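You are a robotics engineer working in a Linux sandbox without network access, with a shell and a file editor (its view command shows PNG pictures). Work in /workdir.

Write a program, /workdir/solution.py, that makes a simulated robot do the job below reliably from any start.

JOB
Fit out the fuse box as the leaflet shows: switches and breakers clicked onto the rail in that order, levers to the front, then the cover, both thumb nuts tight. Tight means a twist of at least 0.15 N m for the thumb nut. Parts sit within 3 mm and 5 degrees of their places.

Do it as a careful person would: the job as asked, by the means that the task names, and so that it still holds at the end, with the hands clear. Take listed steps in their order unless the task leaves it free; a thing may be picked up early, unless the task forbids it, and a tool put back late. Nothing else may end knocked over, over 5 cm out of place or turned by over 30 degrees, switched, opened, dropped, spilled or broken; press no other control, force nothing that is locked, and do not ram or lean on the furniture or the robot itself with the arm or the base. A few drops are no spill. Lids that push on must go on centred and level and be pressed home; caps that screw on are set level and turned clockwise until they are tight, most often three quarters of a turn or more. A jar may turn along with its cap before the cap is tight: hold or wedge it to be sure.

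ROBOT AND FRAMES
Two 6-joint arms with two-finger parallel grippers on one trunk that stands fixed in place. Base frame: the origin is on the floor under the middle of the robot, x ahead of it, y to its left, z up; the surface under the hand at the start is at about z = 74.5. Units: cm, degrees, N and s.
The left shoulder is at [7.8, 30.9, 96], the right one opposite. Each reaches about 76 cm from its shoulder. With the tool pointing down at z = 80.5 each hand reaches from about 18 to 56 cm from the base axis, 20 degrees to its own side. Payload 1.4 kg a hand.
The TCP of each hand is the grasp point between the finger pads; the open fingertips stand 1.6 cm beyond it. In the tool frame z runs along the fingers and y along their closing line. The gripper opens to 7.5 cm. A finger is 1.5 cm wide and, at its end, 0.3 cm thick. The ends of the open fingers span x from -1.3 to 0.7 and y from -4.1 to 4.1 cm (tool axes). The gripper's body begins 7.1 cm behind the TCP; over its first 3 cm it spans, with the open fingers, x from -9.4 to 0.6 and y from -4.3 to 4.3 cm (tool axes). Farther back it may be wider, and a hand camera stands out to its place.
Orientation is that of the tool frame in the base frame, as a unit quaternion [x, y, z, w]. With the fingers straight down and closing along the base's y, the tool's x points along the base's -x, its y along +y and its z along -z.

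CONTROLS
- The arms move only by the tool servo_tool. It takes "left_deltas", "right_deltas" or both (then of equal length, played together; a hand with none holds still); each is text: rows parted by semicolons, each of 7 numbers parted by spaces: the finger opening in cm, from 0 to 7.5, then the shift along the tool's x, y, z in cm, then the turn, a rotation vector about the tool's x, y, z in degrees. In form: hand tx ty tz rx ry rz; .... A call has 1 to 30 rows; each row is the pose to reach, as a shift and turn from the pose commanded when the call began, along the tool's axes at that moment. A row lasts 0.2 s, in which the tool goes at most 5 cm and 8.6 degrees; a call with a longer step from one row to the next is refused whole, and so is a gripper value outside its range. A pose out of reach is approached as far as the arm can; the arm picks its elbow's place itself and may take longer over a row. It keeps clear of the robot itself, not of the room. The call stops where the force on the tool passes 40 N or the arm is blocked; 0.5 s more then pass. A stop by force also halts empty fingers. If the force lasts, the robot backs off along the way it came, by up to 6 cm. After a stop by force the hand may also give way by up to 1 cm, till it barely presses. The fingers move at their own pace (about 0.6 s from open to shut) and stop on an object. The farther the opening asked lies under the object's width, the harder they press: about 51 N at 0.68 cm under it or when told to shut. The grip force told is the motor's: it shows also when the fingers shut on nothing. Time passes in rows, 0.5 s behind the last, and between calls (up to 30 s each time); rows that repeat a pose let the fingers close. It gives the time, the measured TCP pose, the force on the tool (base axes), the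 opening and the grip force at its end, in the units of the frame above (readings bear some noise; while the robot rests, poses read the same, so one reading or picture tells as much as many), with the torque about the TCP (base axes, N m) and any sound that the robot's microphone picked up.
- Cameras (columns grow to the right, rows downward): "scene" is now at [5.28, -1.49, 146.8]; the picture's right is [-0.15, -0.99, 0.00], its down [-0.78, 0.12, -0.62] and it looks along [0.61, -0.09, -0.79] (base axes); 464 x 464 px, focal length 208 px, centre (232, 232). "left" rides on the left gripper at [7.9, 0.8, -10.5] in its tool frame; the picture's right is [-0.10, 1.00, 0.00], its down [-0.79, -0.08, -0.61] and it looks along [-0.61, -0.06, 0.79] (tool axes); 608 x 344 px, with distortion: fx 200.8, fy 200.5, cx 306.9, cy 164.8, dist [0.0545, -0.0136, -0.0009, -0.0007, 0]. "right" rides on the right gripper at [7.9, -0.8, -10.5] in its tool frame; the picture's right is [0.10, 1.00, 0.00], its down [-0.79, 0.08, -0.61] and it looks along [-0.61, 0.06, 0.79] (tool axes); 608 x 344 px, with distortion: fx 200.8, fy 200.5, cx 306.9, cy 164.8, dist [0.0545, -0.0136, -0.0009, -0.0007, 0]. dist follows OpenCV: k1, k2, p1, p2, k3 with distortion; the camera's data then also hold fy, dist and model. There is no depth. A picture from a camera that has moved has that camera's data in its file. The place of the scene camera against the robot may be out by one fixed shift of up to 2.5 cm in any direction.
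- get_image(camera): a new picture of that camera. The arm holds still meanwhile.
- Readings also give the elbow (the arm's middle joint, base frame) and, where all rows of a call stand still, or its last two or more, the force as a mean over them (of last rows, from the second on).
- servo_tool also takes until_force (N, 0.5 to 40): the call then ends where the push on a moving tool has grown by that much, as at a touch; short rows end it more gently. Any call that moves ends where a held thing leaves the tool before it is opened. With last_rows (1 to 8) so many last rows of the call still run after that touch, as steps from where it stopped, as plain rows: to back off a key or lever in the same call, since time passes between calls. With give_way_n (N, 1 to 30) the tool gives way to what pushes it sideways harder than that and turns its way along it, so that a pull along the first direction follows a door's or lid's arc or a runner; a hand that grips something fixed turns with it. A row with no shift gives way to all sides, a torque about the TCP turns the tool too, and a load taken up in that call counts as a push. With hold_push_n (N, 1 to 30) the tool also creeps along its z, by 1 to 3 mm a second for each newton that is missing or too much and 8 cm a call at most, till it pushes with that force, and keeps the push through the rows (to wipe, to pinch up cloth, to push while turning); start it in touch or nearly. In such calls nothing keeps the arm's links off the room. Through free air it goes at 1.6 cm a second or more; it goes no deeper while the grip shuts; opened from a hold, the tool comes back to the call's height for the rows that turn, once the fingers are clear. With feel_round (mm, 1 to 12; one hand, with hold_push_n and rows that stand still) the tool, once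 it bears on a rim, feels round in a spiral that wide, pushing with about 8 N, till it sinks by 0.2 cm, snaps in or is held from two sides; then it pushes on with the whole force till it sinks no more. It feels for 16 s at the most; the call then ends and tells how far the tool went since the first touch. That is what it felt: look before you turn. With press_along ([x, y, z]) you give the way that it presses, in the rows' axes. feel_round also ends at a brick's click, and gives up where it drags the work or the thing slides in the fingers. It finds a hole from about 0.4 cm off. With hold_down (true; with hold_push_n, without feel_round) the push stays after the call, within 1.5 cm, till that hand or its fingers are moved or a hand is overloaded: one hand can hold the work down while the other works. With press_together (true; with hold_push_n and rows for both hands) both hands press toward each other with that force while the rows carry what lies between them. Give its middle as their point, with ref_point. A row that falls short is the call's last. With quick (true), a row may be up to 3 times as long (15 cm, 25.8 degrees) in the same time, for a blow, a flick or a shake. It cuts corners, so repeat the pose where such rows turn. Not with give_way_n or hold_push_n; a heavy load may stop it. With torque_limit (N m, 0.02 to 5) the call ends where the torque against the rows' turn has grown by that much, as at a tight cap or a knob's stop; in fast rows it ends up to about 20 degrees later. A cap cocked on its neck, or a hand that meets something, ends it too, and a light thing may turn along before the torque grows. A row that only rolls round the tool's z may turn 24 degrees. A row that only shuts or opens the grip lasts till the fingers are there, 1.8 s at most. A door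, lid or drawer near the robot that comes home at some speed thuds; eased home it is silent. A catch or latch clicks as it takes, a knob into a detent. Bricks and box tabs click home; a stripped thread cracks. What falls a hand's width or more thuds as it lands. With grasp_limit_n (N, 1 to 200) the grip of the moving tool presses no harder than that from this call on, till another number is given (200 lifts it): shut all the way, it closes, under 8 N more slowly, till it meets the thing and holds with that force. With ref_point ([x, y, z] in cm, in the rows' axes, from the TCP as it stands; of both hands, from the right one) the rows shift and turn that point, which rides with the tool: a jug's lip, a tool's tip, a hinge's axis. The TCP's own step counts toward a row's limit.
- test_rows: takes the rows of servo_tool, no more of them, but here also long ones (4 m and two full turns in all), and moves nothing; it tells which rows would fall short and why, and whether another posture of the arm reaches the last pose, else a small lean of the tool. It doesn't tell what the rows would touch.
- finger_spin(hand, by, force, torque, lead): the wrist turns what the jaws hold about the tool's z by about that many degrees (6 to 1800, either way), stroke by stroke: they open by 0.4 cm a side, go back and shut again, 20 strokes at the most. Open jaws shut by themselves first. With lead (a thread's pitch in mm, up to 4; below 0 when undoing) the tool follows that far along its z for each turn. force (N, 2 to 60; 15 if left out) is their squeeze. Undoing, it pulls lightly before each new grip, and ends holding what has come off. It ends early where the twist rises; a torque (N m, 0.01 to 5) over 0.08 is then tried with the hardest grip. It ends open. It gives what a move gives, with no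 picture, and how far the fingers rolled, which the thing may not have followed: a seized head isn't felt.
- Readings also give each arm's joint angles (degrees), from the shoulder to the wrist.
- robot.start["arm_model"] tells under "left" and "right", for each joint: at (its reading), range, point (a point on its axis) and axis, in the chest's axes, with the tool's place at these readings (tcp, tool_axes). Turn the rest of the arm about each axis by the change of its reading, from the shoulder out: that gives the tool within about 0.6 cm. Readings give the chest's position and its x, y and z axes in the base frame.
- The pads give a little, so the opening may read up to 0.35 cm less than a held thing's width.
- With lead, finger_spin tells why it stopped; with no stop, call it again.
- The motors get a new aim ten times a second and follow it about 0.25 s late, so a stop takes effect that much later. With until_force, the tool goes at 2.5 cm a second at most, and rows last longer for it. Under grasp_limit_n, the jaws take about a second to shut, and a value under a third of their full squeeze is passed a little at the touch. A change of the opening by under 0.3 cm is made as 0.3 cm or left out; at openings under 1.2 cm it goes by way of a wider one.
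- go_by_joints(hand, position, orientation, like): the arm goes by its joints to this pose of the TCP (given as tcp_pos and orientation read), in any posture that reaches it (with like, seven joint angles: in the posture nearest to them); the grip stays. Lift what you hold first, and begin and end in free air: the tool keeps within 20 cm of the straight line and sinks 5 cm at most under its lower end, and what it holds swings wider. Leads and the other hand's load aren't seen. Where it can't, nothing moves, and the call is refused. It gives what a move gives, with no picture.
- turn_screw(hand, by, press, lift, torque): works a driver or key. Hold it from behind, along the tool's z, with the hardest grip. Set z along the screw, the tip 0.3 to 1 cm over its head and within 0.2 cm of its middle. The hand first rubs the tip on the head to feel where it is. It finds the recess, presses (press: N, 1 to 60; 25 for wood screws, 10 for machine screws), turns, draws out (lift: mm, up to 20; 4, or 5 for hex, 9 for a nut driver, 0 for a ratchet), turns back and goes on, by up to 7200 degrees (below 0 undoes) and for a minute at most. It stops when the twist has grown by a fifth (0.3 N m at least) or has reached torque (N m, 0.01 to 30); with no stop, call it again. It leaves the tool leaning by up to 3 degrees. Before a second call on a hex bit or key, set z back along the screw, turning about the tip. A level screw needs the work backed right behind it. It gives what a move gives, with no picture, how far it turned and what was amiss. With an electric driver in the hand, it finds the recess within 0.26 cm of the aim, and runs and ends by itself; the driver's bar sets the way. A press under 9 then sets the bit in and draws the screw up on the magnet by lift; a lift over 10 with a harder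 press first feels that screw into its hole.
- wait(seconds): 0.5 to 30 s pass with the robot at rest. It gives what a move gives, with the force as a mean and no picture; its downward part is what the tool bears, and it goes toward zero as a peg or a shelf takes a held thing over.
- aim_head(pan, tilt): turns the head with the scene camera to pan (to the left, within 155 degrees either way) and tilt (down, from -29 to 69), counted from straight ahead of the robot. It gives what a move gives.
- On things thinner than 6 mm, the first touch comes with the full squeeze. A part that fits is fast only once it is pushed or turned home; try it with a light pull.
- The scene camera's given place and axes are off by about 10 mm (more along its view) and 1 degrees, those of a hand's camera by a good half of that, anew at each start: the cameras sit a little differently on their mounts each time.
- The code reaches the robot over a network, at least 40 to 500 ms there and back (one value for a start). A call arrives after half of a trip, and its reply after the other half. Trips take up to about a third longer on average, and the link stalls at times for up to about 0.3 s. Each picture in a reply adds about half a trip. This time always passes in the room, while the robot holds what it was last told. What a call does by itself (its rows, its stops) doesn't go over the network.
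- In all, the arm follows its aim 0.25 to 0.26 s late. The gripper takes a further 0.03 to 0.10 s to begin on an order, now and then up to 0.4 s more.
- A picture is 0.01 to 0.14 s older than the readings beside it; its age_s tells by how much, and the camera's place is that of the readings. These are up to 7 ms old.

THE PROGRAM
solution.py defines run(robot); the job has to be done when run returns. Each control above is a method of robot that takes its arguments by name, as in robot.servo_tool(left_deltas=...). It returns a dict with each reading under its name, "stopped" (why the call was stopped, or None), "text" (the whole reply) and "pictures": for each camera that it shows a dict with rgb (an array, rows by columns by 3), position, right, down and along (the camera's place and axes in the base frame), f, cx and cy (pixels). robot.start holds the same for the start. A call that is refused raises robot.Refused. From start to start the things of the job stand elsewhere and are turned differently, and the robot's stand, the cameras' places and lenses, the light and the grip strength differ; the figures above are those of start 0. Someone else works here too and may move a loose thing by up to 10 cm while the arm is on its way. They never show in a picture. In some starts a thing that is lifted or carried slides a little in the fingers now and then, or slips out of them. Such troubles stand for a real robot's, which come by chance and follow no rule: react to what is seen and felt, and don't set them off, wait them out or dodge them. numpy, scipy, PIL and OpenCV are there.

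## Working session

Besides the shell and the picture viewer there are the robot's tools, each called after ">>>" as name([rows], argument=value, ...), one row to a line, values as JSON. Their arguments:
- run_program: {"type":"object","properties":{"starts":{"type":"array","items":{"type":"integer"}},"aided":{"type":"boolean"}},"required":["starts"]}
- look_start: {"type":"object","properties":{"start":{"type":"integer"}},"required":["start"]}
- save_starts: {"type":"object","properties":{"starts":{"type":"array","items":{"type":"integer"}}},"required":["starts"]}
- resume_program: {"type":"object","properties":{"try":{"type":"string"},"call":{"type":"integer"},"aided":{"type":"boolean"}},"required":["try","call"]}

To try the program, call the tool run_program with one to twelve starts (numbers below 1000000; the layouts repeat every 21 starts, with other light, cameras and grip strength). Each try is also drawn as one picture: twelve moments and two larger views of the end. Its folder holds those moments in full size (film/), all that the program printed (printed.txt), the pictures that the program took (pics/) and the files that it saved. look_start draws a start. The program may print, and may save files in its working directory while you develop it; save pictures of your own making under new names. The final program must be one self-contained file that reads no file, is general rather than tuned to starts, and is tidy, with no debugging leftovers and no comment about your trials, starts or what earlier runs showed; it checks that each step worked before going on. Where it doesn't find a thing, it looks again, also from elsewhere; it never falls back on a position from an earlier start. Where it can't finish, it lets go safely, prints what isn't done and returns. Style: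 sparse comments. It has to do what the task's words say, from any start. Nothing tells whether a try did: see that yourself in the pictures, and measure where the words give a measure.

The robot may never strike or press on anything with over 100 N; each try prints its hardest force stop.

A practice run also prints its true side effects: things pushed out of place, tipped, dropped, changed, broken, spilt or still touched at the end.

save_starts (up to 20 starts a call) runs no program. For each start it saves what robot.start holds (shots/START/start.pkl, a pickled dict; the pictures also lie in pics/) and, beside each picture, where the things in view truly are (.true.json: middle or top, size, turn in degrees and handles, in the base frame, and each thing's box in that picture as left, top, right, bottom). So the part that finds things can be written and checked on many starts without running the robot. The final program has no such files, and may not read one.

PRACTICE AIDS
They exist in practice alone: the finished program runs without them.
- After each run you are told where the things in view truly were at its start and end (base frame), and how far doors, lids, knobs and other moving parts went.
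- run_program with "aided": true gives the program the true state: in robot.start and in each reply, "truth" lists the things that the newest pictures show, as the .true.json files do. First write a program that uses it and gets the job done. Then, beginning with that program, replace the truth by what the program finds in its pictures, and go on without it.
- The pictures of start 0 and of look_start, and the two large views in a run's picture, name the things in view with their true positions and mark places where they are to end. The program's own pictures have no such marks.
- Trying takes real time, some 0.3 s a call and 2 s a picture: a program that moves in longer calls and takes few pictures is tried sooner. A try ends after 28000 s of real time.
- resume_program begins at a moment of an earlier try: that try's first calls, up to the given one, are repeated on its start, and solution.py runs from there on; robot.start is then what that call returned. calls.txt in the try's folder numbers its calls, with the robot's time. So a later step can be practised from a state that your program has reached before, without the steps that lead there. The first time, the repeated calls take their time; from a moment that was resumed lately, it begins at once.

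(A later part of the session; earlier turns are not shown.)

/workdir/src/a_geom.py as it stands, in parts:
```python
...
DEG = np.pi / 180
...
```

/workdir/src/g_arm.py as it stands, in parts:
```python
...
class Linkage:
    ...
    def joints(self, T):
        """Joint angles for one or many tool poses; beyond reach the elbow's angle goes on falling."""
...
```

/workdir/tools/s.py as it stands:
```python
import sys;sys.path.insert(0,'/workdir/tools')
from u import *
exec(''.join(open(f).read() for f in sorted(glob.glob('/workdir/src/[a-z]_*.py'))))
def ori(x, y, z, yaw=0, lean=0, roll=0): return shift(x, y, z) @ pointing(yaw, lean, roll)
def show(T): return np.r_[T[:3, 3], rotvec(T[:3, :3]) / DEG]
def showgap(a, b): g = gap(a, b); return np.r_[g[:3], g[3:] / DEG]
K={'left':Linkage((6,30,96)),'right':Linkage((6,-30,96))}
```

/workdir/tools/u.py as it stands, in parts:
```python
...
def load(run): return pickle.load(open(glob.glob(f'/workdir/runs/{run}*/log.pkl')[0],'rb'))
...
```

```bash
cd /workdir; cat > tools/n.sh <<'E'
#!/bin/bash
# n.sh run from to [regex] [width]
awk -v a=$2 -v b=$3 '{n=substr($1,2)+0} /^\[/ && n>=a && n<=b' /workdir/runs/$1/notes.txt | grep -E "${4:-.}" | sed -E 's/ +/ /g; s/\[ /[/g; s/ \]/]/g; s/; the commanded pose is now the measured one//; s/, / /g' | cut -c1-${5:-200}
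E
chmod +x tools/n.sh; tools/n.sh 010_start0 12 15 servo; tools/n.sh 010_start7 12 18 servo; grep -E "REL|finge|PLAN|NOFIT|SETB|heard" runs/010_start7/notes.txt | sed -E 's/ +/ /g; s/box \[[^]]*\] \S+//g; s/\{.hand[^}]*\}//' | cut -c1-330 | head -70
```

```text
[12] servo r t=21.4 [50.07 -21.25 82.55] F [-0.2 0.2 -0.6] g 7.5 0.0 
[13] servo r t=24.0 [47.75 -21.25 81.61] F [5.7 0.5 -1.8] g 7.5 0.1 
[14] servo r t=28.9 [38.74 -19.53 84.38] F [11.3 -0.33 12.41] g 7.47 0.1 
[15] servo r t=31.4 [39.17 -19.62 84.8] F [13.03 0.95 16.32] g 7.5 0.2 stopped in row 6 (right hand): the arm was blocked (hand on something outside) stops so far: 1
[12] servo r t=19.5 [49.21 -7.33 81.25] F [-0.1 0.0 0.7] g 7.5 0.1 
[13] servo r t=21.8 [47.16 -7.51 80.68] F [9.2 1.8 1.1] g 7.5 0.1 
[14] servo r t=26.5 [35.4 -5.91 83.12] F [12.19 0.44 7.53] g 7.5 0.0 
[15] servo r t=28.4 [31.95 -6.11 82.91] F [10.62 -0.7 10.2] g 7.5 0.2 
[16] servo r t=30.3 [32.92 -5.98 83.39] F [0.0 0.3 1.6] g 7.5 0.0 
[17] servo r t=31.4 [32.85 -5.98 85.14] F [-1.2 0.0 -0.6] g 7.5 0.0 
[18] servo r t=32.8 [34.7 -5.66 95.25] F [-2.2 -1.9 0.4] g 7.5 0.1 
[29] PLAN cover r w1.2 at [ 58. -40. 79.] z[ 0.1 -0. -1. ] m2.4 c1.1 > r w1.2 at [45. -3. 84.] z[ 0.1 -0. -1. ] m2.9 c1.0 2 0.1s
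[32] REL cover [ 15.61 -36.42 -4.98 -0.08 -0. 4.09] TRUE [ 15.77 -36.29 3. ] yaw 4.0 tilt 0 
[36] REL cover [ 15.64 -36.44 -4.97 -0.05 -0.01 4.07] TRUE [ 15.77 -36.29 3. ] yaw 4.0 tilt 0 
[42] NOFIT cover board q0.50/15/x0 at [ 51.46 -40.49 74.49 -0. -0.01 0.25] chg [0. 0. 0. 0. 0. 0.] 0.0s
[42] REL cover [ 15.24 -36.48 -3.47 0.26 -3.15 4.06] TRUE [ 15.27 -36.32 4.4 ] yaw 4.0 tilt 3 
[42] PLAN cover r w1.2 at [45. -3. 84.] z[ 0. -0. -1.] m2.1 c0.2 1 0.1s
[45] REL cover [-0.2 -0.11 3.98 0.2 0.32 -0.07] TRUE [-0.31 0.08 11.9 ] yaw 0.0 tilt 1 
[50] REL cover [ 0.02 0.08 2.81 0.41 0.16 -0.22] TRUE [-0.11 0.19 10.7 ] yaw 0.0 tilt 1 
[53] REL cover [ 0.03 0.07 1.87 0.23 0.22 -0.2 ] TRUE [-0.11 0.19 9.7 ] yaw 0.0 tilt 1 
[56] REL cover [-0.01 0.02 1.79 0.13 0.22 -0.19] TRUE [-0.11 0.19 9.7 ] yaw 0.0 tilt 1 
[58] REL cover [ 0.02 0.04 0.11 0.87 0.2 -0.08] TRUE [-0.01 0.1 8.1 ] yaw 0.0 tilt 0 
[62] REL cover [-0.03 -0.05 0.12 0.44 0.06 0.17] TRUE [-0.1 -0.01 8.1 ] yaw 0.0 tilt 0 
[62] PLAN thumb nut r w2.3 at [ 43. -36. 78.] z[ 0. 0. -1.] m5.7 c0.1 > r w2.3 at [ 40. -15. 86.] z[-0. 0. -1.] m5.2 c0.0 2 0.8s
[64] REL thumb nut [ 4.64 -20.55 -7.63 -0. -0.08 3.63] TRUE [ 4.95 -32.03 2.3 ] yaw 4.0 tilt 0  TRUE [ 5.64 -42.01 2.3 ] yaw 4.0 tilt 0 
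[67] REL thumb nut [ 4.59 -20.49 -7.63 -0. -0.08 3.65] TRUE [ 4.95 -32.03 2.3 ] yaw 4.0 tilt 0  TRUE [ 5.64 -42.01 2.3 ] yaw 4.0 tilt 0 
[72] REL thumb nut [ 4.35 -20.31 -5.88 0.22 -0.32 3.63] TRUE [ 4.54 -31.96 4.3 ] yaw 4.0 tilt 1  TRUE [ 5.64 -42.01 2.3 ] yaw 4.0 tilt 0 
[72] PLAN thumb nut r w2.3 at [ 39. -15. 86.] z[-0. -0. -1.] m5.1 c0.0 1 0.8s
[75] REL thumb nut [ 0.23 0.13 2.45 -0.02 0.61 0.08] TRUE [ 0.12 -11.72 12.7 ] yaw 1.0 tilt 1  TRUE [ 5.64 -42.01 2.3 ] yaw 4.0 tilt 0 
[77] REL thumb nut [0.03 0.05 0.55 0.21 0.36 0.09] TRUE [ -0.08 -11.73 10.8 ] yaw 1.0 tilt 1  TRUE [ 5.64 -42.01 2.3 ] yaw 4.0 tilt 0 
[81] REL thumb nut [0.07 0.06 0.38 0.32 0.62 0.09] TRUE [ -0.08 -11.73 10.7 ] yaw 1.0 tilt 1  TRUE [ 5.64 -42.01 2.3 ] yaw 4.0 tilt 0 
[83] REL thumb nut [ 0.19 0.03 -0.79 0.31 -0.46 0.04] TRUE [ 0.03 -11.83 9.5 ] yaw 1.0 tilt 1  TRUE [ 5.64 -42.01 2.3 ] yaw 4.0 tilt 0 
[85] finge r t=152.1 [39.67, -15.0, 85.01] F [0.58, 0.52, 0.17] g 3.61 0.1  fingers rolled: 360.0 | strokes: 3
[86] REL thumb nut [ 0.11 0.02 -0.91 0.63 -0.79 -0.04] TRUE [ 0.03 -11.83 9.3 ] yaw 4.0 tilt 0  TRUE [ 5.64 -42.01 2.3 ] yaw 4.0 tilt 0 
[87] finge r t=188.8 [39.64, -15.02, 84.57] F [0.22, -0.05, -0.07] g 3.61 0.0  fingers rolled: 360.0 | strokes: 4
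[88] REL thumb nut [ 0.1 0.03 -0.92 0.66 -0.97 0.06] TRUE [ 0.03 -11.83 9.2 ] yaw 8.0 tilt 0  TRUE [ 5.64 -42.01 2.3 ] yaw 4.0 tilt 0 
[89] finge r t=255.6 [39.31, -15.35, 83.88] F [0.53, 0.07, -0.3] g 3.61 0.1  fingers rolled: 990.0 | strokes: 7
[90] NOFIT fuse box q0.55/42/x0 q0.52/42/x0 at [40.34 -3.08 74.52 0.03 0.03 -3.96] chg [0. 0. 0. 0. 0. 0.] 0.1s
[90] SETBACK the fuse box is not where it should be
[90] REL thumb nut [ 0.08 0.1 -0.95 0.62 -0.91 0.06] TRUE [ 0.03 -11.83 9. ] yaw 98.0 tilt 0  TRUE [ 5.64 -42.01 2.3 ] yaw 4.0 tilt 0 
[91] finge r t=306.0 [39.57, -14.98, 83.66] F [0.26, 0.01, 0.11] g 3.7 0.0  the twist at the wrist rose to the torque asked for fingers rolled: 461.0 | strokes: 5 | stopped: the twist at the wrist rose to the torque asked for
[92] REL thumb nut [ 0.02 0.05 -1.23 1.95 -0.39 1.77] TRUE [ 0.03 -11.83 8.9 ] yaw -12.0 tilt 0  TRUE [ 5.64 -42.01 2.3 ] yaw 4.0 tilt 0 
[95] REL thumb nut [ 0.05 0.08 -1.25 2.37 -0.64 1.93] TRUE [ 0.03 -11.83 8.9 ] yaw -12.0 tilt 0  TRUE [ 5.64 -42.01 2.3 ] yaw 4.0 tilt 0 
[95] PLAN thumb nut r w2.3 at [ 43. -46. 78.] z[-0.1 0.1 -1. ] m3.5 c0.3 > r w2.3 at [41. 9. 86.] z[-0.1 0.2 -1. ] m2.3 c0.5 2 0.7s
[99] REL thumb nut [ 5.62 -54.06 -7.64 -5.62 -1.33 3.83] TRUE [ 0.03 -11.83 8.9 ] yaw -12.0 tilt 0  TRUE [ 5.64 -42.01 2.3 ] yaw 4.0 tilt 0 
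[102] REL thumb nut [ 5.62 -54.03 -7.63 -5.53 -2.04 3.83] TRUE [ 0.03 -11.83 8.9 ] yaw -12.0 tilt 0  TRUE [ 5.64 -42.01 2.3 ] yaw 4.0 tilt 0 
[108] NOFIT thumb nut q0.37/17/x0 at [ 42.96 -45.42 77.56 -5.38 -1.21 -0.02] chg [0. 0. 0. 0. 0. 0.] 0.0s
[108] SETBACK the thumb nut is not where it should be
[108] REL thumb nut [ 5.55 -53.83 -5.37 -5.18 -1.64 3.86] TRUE [ 0.03 -11.83 8.9 ] yaw -12.0 tilt 0  TRUE [ 5.64 -41.91 4.6 ] yaw 4.0 tilt 1 
[108] PLAN thumb nut r w2.3 at [41. 8. 86.] z[-0.1 0.2 -1. ] m2.2 c0.4 1 0.7s
[111] NOFIT thumb nut q0.38/17/x0 at [40.84 8.4 85.94 -0.31 0.38 -3.86] chg [0. 0. 0. 0. 0. 0.] 0.0s
[111] NOFIT fuse box q0.54/60/x3 q0.64/61/x2 at [40.28 -3.09 74.53 0.05 0.04 -3.89] chg [0. 0. 0. 0. 0. 0.] 0.1s
[111] SETBACK the thumb nut is not where it should be
[111] REL thumb nut [-0.22 -0.42 2.82 -0.48 0.33 0.04] TRUE [ 0.03 -11.83 8.9 ] yaw -12.0 tilt 0  TRUE [-0.39 11.3 12.8 ] yaw 0.0 tilt 4 
[116] NOFIT thumb nut q0.35/17/x0 at [41.03 8.68 83.27 -0.2 0.27 -3.95] chg [0. 0. 0. 0. 0. 0.] 0.0s
[116] SETBACK the thumb nut is not where it should be
[116] REL thumb nut [ 0.04 -0.2 0.14 -0.45 0.18 -0.2 ] TRUE [ 0.03 -11.83 8.9 ] yaw -12.0 tilt 0  TRUE [-0.11 11.62 10.1 ] yaw 0.0 tilt 4 
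[121] NOFIT thumb nut q0.35/17/x0 at [40.93 8.74 83.15 -0.34 0.48 -4.03] chg [0. 0. 0. 0. 0. 0.] 0.0s
[121] SETBACK the thumb nut is not where it should be
[121] REL thumb nut [-0.09 -0.14 0.06 -0.5 0.47 -0.3 ] TRUE [ 0.03 -11.83 8.9 ] yaw -12.0 tilt 0  TRUE [-0.22 11.71 10.1 ] yaw -1.0 tilt 5 
[123] NOFIT thumb nut q0.52/17/x0 at [41.1 8.71 82.41 -0.79 0.09 -4.05] chg [0. 0. 0. 0. 0. 0.] 0.0s
[123] SETBACK the thumb nut is not where it should be
[123] REL thumb nut [ 0.07 -0.02 -0.65 -0.89 0. -0.39] TRUE [ 0.03 -11.83 8.9 ] yaw -12.0 tilt 0  TRUE [-0.02 11.73 9.4 ] yaw -1.0 tilt 0 
[127] REL thumb nut [ 0.1 -0.11 -0.74 -1.57 -0.5 -0.38] TRUE [ 0.03 -11.83 8.9 ] yaw -12.0 tilt 0  TRUE [-0.02 11.73 9.4 ] yaw 0.0 tilt 0 
[130] REL thumb nut [ 0.1 -0.09 -0.9 -1.29 -0.92 -0.41] TRUE [ 0.03 -11.83 8.9 ] yaw -12.0 tilt 0  TRUE [-0.02 11.73 9.4 ] yaw 0.0 tilt 0 
[135] REL thumb nut [ 0.17 -0.13 -0.95 -1.15 -1.34 -0.4 ] TRUE [ 0.03 -11.83 8.9 ] yaw -12.0 tilt 0  TRUE [-0.02 11.73 9.4 ] yaw 0.0 tilt 0 
[138] finge l t=395.8 [41.21, 8.55, 83.98] F [-0.93, 0.65, -0.18] g 3.67 0.1  fingers rolled: 360.0 | strokes: 4
[139] REL thumb nut [ 0.17 -0.1 -0.97 -1.02 -1.46 -0.23] TRUE [ 0.03 -11.83 8.9 ] yaw -12.0 tilt 0  TRUE [-0.02 11.73 9.3 ] yaw 3.0 tilt 0 
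[140] finge l t=447.9 [41.09, 8.66, 83.75] F [-0.32, 0.57, -0.21] g 7.5 0.1  fingers rolled: 360.0 | strokes: 4
[141] REL thumb nut [ 0.12 -0.08 -1. -1.02 -1.47 -0.25] TRUE [ 0.03 -11.83 8.9 ] yaw -12.0 tilt 0  TRUE [-0.02 11.73 9.2 ] yaw 6.0 tilt 0 
[142] finge l t=524.3 [41.32, 8.29, 83.51] F [0.6, -0.33, 0.65] g 7.45 0.0  fingers rolled: 640.0 | strokes: 5
[143] REL thumb nut [-0.08 -0.11 -1.23 -1.44 2.36 -0.67] TRUE [ 0.03 -11.83 8.9 ] yaw -12.0 tilt 0  TRUE [-0.02 11.73 9.1 ] yaw 93.0 tilt 0 
[144] finge l t=595.6 [40.9, 8.73, 83.54] F [0.24, 0.16, -0.14] g 7.5 0.0  fingers rolled: 540.0 | strokes: 4
[145] REL thumb nut [-0.12 -0.13 -1.26 -2.54 3.56 -0.84] TRUE [ 0.03 -11.83 8.9 ] yaw -12.0 tilt 0  TRUE [-0.12 11.72 9. ] yaw -86.0 tilt 0 
[146] finge l t=654.9 [40.91, 8.73, 83.66] F [0.15, -0.18, 0.26] g 7.5 0.1  the twist at the wrist rose to the torque asked for fingers rolled: 281.0 | strokes: 4 | stopped: the twist at the wrist rose to the torque asked for
[147] REL thumb nut [ 0.16 -0.07 -1.47 -1.32 1.32 -9.47] TRUE [ 0.12 -11.82 8.9 ] yaw -12.0 tilt 0  TRUE [-0.03 11.83 8.9 ] yaw -13.0 tilt 0 
[150] REL thumb nut [ 0.22 -0.09 -1.5 -1.03 -1.16 -9.51] TRUE [ 0.12 -11.82 8.9 ] yaw -12.0 tilt 0  TRUE [-0.03 11.83 8.9 ] yaw -13.0 tilt 0 
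```

```bash
cd /workdir; cat > /tmp/t.py <<'E'
exec(open('/workdir/tools/s.py').read())
np.set_printoptions(precision=1)
for run,rng in(('010_start0',range(11,15)),('010_start7',range(11,16)),('010_start12',range(11,16)),('009_start17',range(7,11)),('010_start7',range(21,27))):
    d=load(run)
    for i in rng:
        e=d['log'][i]
        if 'cmd' in e: k=K[e['side']];print(run,i+1,e['cmd'][:3,3],e['read'][:3,3],'lean',np.arcsin(e['read'][:2,2])/DEG,k.joints(e['cmd']),k.joints(e['read'])-k.joints(e['cmd']),e['r'][e['side']+'_force'])
E
python3 /tmp/t.py | sed -E 's/ +/ /g'; tools/n.sh 010_start7 151 171 'servo|BOX' 110
```

```text
010_start0 12 [ 50. -21.3 82.3] [ 50.1 -21.2 82.5] lean [19. 0.] [ 11.4 38.4 89.4 33.9 -3.7 -12.7] [-0. -0.5 0.2 -0. 0.1 0.1] [-0.2, 0.2, -0.6]
010_start0 13 [ 43.4 -21.7 80.8] [ 47.8 -21.2 81.6] lean [16.3 0.1] [ 12.1 36.7 95.4 41.9 -2.5 -13.3] [-0.3 -0.4 -1.1 -8.4 -0.7 0.3] [5.7, 0.5, -1.8]
010_start0 14 [ 25.8 -22.3 79.6] [ 38.7 -19.5 84.4] lean [32.2 3.7] [ 19.1 10.2 139.6 27.5 -2.4 -20.4] [ -0.9 -3.7 -5.3 -20.3 -3.6 1. ] [11.1, -1.2, 12.9]
010_start0 15 [ 39.2 -19.6 84.8] [ 39.2 -19.6 84.8] lean [33.2 3.5] [ 18.1 6.2 133.9 7. -6.4 -19.1] [0. 0. 0. 0. 0. 0.] [0.6, 0.1, -1.4]
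010_start7 12 [49.1 -7.5 80.9] [49.2 -7.3 81.2] lean [7. 0.8] [ 26. 59.6 53.3 60.5 -2.4 -28.9] [-0. 0.2 -1.1 0.8 0.1 -0.3] [-0.1, 0.0, 0.7]
010_start7 13 [43. -8. 80.5] [47.2 -7.5 80.7] lean [5.5 0.7] [ 27.7 56.6 61.6 65.6 0.4 -29.5] [-1. -0.5 -0.9 -7.7 -2.3 0.2] [9.2, 1.8, 1.1]
010_start7 14 [26. -9.1 80.9] [35.4 -5.9 83.1] lean [16.1 3.8] [ 39.8 27.8 112.5 45.8 1.2 -41.3] [ -1.6 -2.9 -3.8 -14.5 -8.1 2.8] [12.3, 0.5, 5.7]
010_start7 15 [ 23.1 -10. 81.2] [31.9 -6.1 82.9] lean [8.3 4.3] [ 40.6 28.2 113.5 50.8 3.9 -41.2] [ -1.6 -3.7 -3.8 -14.1 -5.8 1.7] [10.4, -1.4, 9.4]
010_start7 16 [33.3 -6.1 82.9] [32.9 -6. 83.4] lean [6.7 1. ] [ 38.4 29. 102.7 42.7 -3.9 -41.4] [ 0.3 -0.9 0.2 0.6 0.6 0.2] [0.0, 0.3, 1.6]
010_start12 13 [44.2 -3. 81.2] [44.3 -3.1 81.6] lean [17.2 -1.2] [-41.2 54.4 62.5 49.2 10.4 38.1] [ 0. 0. -0.9 0.7 -0. -0.2] [0.9, -0.1, 0.4]
010_start12 14 [38.3 -2.3 80.3] [42.3 -2.8 80.7] lean [15.5 -0.9] [-43.8 52.5 68.4 54.3 6.3 39.4] [ 1.6 -0.1 -1. -6.3 3.4 -0.7] [8.0, 0.1, -0.1]
010_start12 15 [26.5 -1.8 80.3] [34.2 -4.5 83.2] lean [22.8 -4.3] [-54.8 36.5 97. 44. 6.1 49.9] [ 2.6 -2.1 -2.8 -10.6 8.9 -1. ] [10.8, 1.6, 6.4]
010_start12 16 [24.7 -1.2 80.2] [32.5 -4.6 83.3] lean [19.9 -4.3] [-55.5 36.7 97.5 46.7 3.8 50.1] [ 2.3 -3. -3. -10.7 9.3 0.3] [10.9, 0.7, 8.8]
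009_start17 8 [43.6 -7.4 81.1] [43.7 -7.3 81.3] lean [ 0.2 -0.2] [ 28.3 53.7 64.9 61.4 -0.2 -28.7] [ 0.1 0.1 -0.6 0.5 -0.1 0.1] [-0.7, 0.1, 0.1]
009_start17 9 [39.5 -7.9 81.1] [42.2 -7.6 80.8] lean [-1.6 -0.9] [ 29.6 52.4 69.3 65.8 2. -29.2] [-0.7 0.2 -1.3 -4.5 -2. 0.3] [5.1, -0.8, -0.3]
009_start17 10 [26.5 -8.9 81.4] [34. -6.5 82. ] lean [3.8 2.4] [ 38. 34.1 103.6 54.9 4.8 -36.9] [ -2. -1.9 -3.3 -11.8 -5.1 0.1] [9.7, -1.9, 7.1]
009_start17 11 [35.1 -6.4 82. ] [34.8 -6.5 82. ] lean [3.7 2.3] [ 35.2 33.7 97.7 44.1 -0.2 -36. ] [ 0.2 -0.3 0.4 -0. -0. -0.2] [0.0, 0.4, -0.3]
010_start7 23 [41.1 3.6 80.8] [41.2 3.5 81.2] lean [-2.4 -7.6] [-39. 47.1 76.9 53.1 -7.5 -58.4] [-0.1 -0.2 -0.7 0.8 0.1 0.1] [0.0, 0.6, 0.8]
010_start7 24 [40.2 9. 80.6] [40.8 5.5 80.5] lean [-3.2 -5.6] [-36. 45.8 81.1 57.6 -2.4 -59.5] [-1.7 0.2 -1.2 -4.3 -4. 0.1] [0.3, -7.3, -1.2]
010_start7 25 [39.8 15.1 80.8] [40.8 9.9 81. ] lean [-1.8 -7.2] [-29.5 39.5 92.1 53.4 -0.6 -59.7] [-3.2 -0.7 -1.1 -5.6 -6.4 -1.9] [-0.8, -7.9, 2.5]
010_start7 26 [40.8 8.6 81. ] [40.7 8.6 81.1] lean [-1.4 -8.3] [-33.8 40.1 88.8 48.1 -7.3 -57.5] [ 0.1 -0.5 0.6 -0.4 -0.3 -0.2] [-0.9, 0.8, 0.1]
010_start7 27 [40.8 8.6 85.1] [40.6 8.6 84.9] lean [-1.7 -8.1] [-33.7 36.4 84.9 55.2 -7.6 -57.7] [-0.1 0.1 0.4 -0.1 -0. 0.1] [-0.1, 0.2, -0.3]
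[151] servo l t=659.6 [40.54 9.0 88.65] F [-0.6 0.1 -0.3] g 4.0 0.0 
[152] servo l t=661.1 [37.28 13.0 88.76] F [1.4 -0.6 -0.1] g 0.0 40.4 
[153] servo l t=662.5 [37.44 12.86 85.11] F [-0.5 0.5 0.2] g 0.0 41.5 
[154] BOX TRUE [0. -0. 4.3] yaw 0.0 tilt 0 box [40.2 -3.2] -4
[155] servo l t=665.1 [37.36 12.71 79.87] F [-0.4 -1.0 -0.5] g 0.0 41.4 
[156] servo l t=667.0 [37.27 11.05 80.09] F [-1.2 7.5 2.0] g 0.0 41.1 
[157] servo l t=669.1 [36.9 7.02 80.08] F [-1.33 6.55 -0.67] g 0.0 40.4 
[158] servo l t=670.4 [36.82 8.26 79.73] F [0.3 -0.2 0.1] g 0.0 40.6 
[159] servo l t=671.7 [36.63 8.31 85.53] F [0.0 -0.3 0.0] g 0.0 40.4 
[160] servo l t=673.6 [35.41 -5.99 94.93] F [-1.9 3.6 -0.6] g 0.0 40.8 
[161] BOX TRUE [0. 0. 4.3] yaw 0.0 tilt 0 box [40.6 -7.1] -1
[162] servo l t=678.0 [25.07 43.02 96.85] F [0.9 0.3 0.5] g 7.42 0.1 
[163] servo r t=681.3 [31.18 -6.94 84.58] F [0.1 0.1 0.5] g 0.0 35.7 
[164] BOX TRUE [0. 0. 4.3] yaw 0.0 tilt 0 box [40.6 -7.1] -1
[165] servo r t=683.6 [31.02 -6.96 79.63] F [0.1 -0.2 -0.9] g 0.0 36.1 
[166] servo r t=685.7 [32.38 -6.97 79.74] F [-8.9 -1.2 1.2] g 0.0 35.7 
[167] servo r t=689.4 [44.63 -7.0 80.13] F [-6.65 -0.49 -0.84] g 0.0 35.9 
[168] servo r t=690.7 [43.33 -7.24 79.83] F [2.1 0.6 -0.8] g 0.0 36.1 
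[169] servo r t=692.1 [43.35 -7.28 85.37] F [-0.1 0.6 -0.3] g 0.0 35.7 
[170] servo r t=695.5 [46.71 -7.55 95.21] F [-2.9 -1.6 -1.4] g 0.0 36.2 
[171] BOX TRUE [0. 0. 4.3] yaw 0.0 tilt 0 box [52.8 -7.] -1
```

View /workdir/runs/010_start0/film.png

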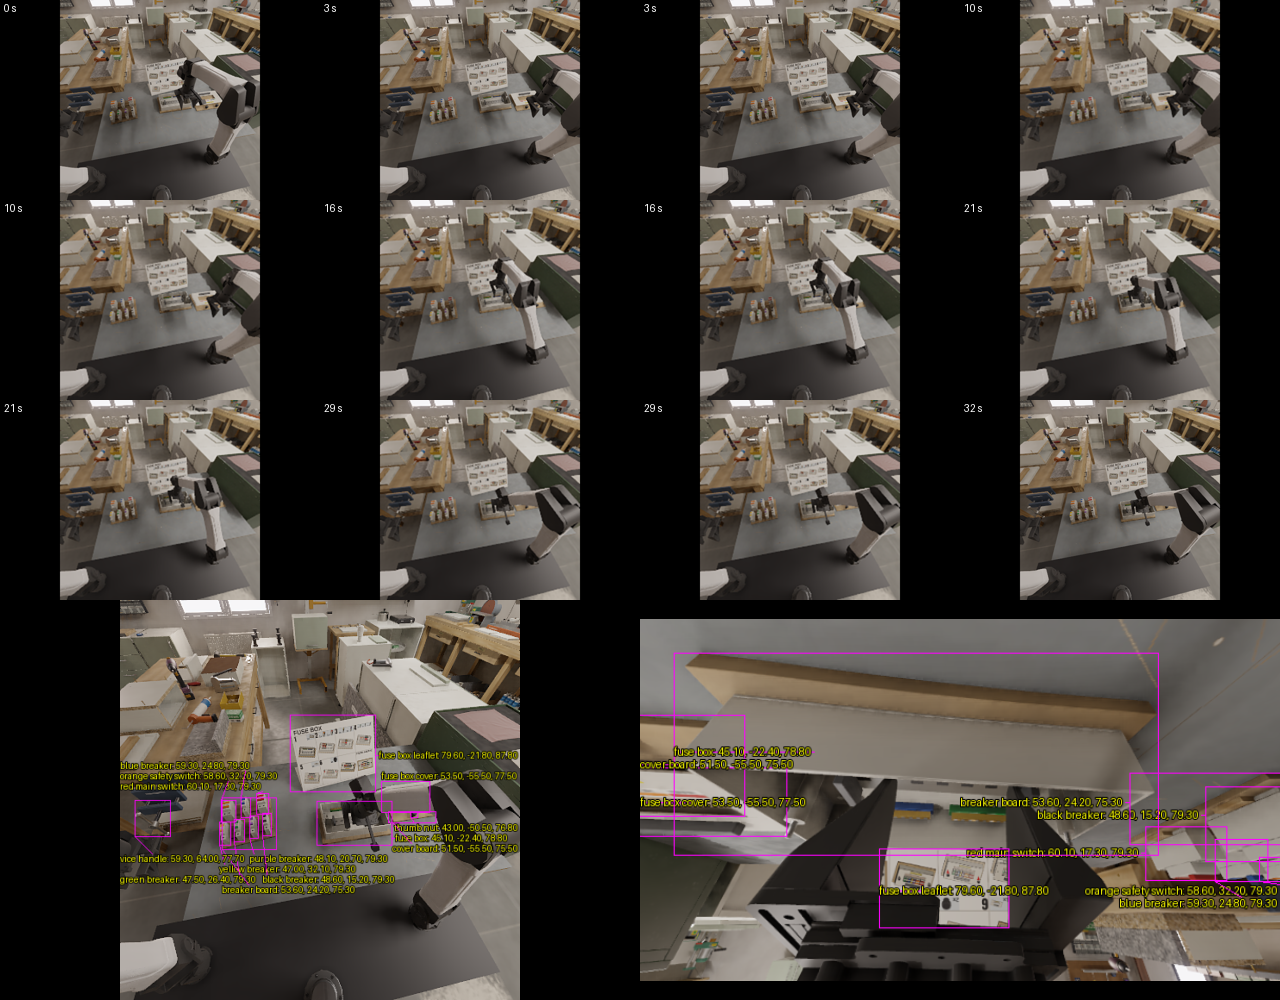

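```bash
cd /workdir; python3 tools/o.py 010_start7 2.5 3 81:200,30,420,200 108:200,30,420,200 116:200,30,420,200 90:200,30,420,200 135:200,30,420,200 147:200,30,420,200; grep "fit\|FIT" runs/010_start7/notes.txt | awk '{n=$3; if(n=="fuse"||n=="thumb"||n=="breaker"||$4=="board"){n=n $4;q=$5}else q=$4; a[n]=a[n] " " q} END{for(k in a) print k a[k]}'
```

```text
orange q0.81/124/x0
purple q0.85/91/x0
red q0.87/125/x0
yellow q0.79/94/x0
breakerboard q0.74/59/x0
coverboard q0.88/40/x0 q0.77/23/x0 q0.77/23/x0 q0.50/15/x0 q0.98/81/x1 q0.97/70/x1 q0.97/76/x0 q1.00/55/x8 q0.97/34/x2 q0.95/38/x3
fusebox q0.82/509/x3 q0.84/461/x3 q0.84/511/x7 q0.79/409/x2 q0.81/533/x4 q0.74/59/x1 q0.87/64/x0 q0.90/58/x0 q0.90/57/x0 q1.00/65/x1 q0.98/67/x0 q0.91/176/x4 q0.97/140/x0 q0.97/148/x0 q0.91/156/x0 q0.93/145/x1 q0.91/151/x0 q0.55/42/x0 q0.96/112/x0 q0.97/158/x0 q0.54/60/x3 q0.90/106/x3 q0.87/103/x1 q0.95/94/x0 q0.87/89/x1 q0.88/189/x0 q0.91/174/x0 q0.85/180/x2 q0.86/163/x0 q0.93/142/x2 q0.93/126/x1 q0.78/135/x0 q0.81/161/x0 q0.76/538/x1 q0.94/506/x4 q0.88/361/x9 q0.93/470/x1
thumbnut q0.87/34/x0 q0.65/25/x0 q0.83/52/x0 q0.70/46/x0 q0.70/25/x1 q0.68/25/x0 q0.68/24/x0 q0.67/24/x0 q0.68/25/x0 q0.79/53/x0 q0.85/53/x0 q0.65/29/x2 q0.70/41/x4 q0.83/46/x0 q0.88/32/x0 q0.86/38/x0 q0.37/17/x0 q0.38/17/x0 q0.35/17/x0 q0.35/17/x0 q0.52/17/x0 q0.91/33/x0 q0.81/48/x2 q0.80/52/x0 q0.77/54/x0 q0.81/55/x0 q0.61/46/x1 q0.71/46/x1 q0.72/43/x0 q0.78/48/x1
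cover q1.00/358/x1 q0.91/221/x1 q0.89/197/x1 q0.96/185/x4 q0.95/166/x0 q0.96/164/x0 q0.96/164/x0 q0.96/165/x0 q0.96/167/x0 q0.90/197/x0 q0.91/292/x2 q0.89/274/x0 q0.89/274/x0 q0.89/266/x0 q0.95/193/x1 q0.98/152/x3 q0.97/91/x1 q0.95/83/x0 q0.97/84/x0 q0.99/123/x0 q0.93/236/x1 q0.94/201/x0 q0.93/263/x1
black q0.83/121/x0
green q0.85/144/x0
blue q0.75/96/x0
```

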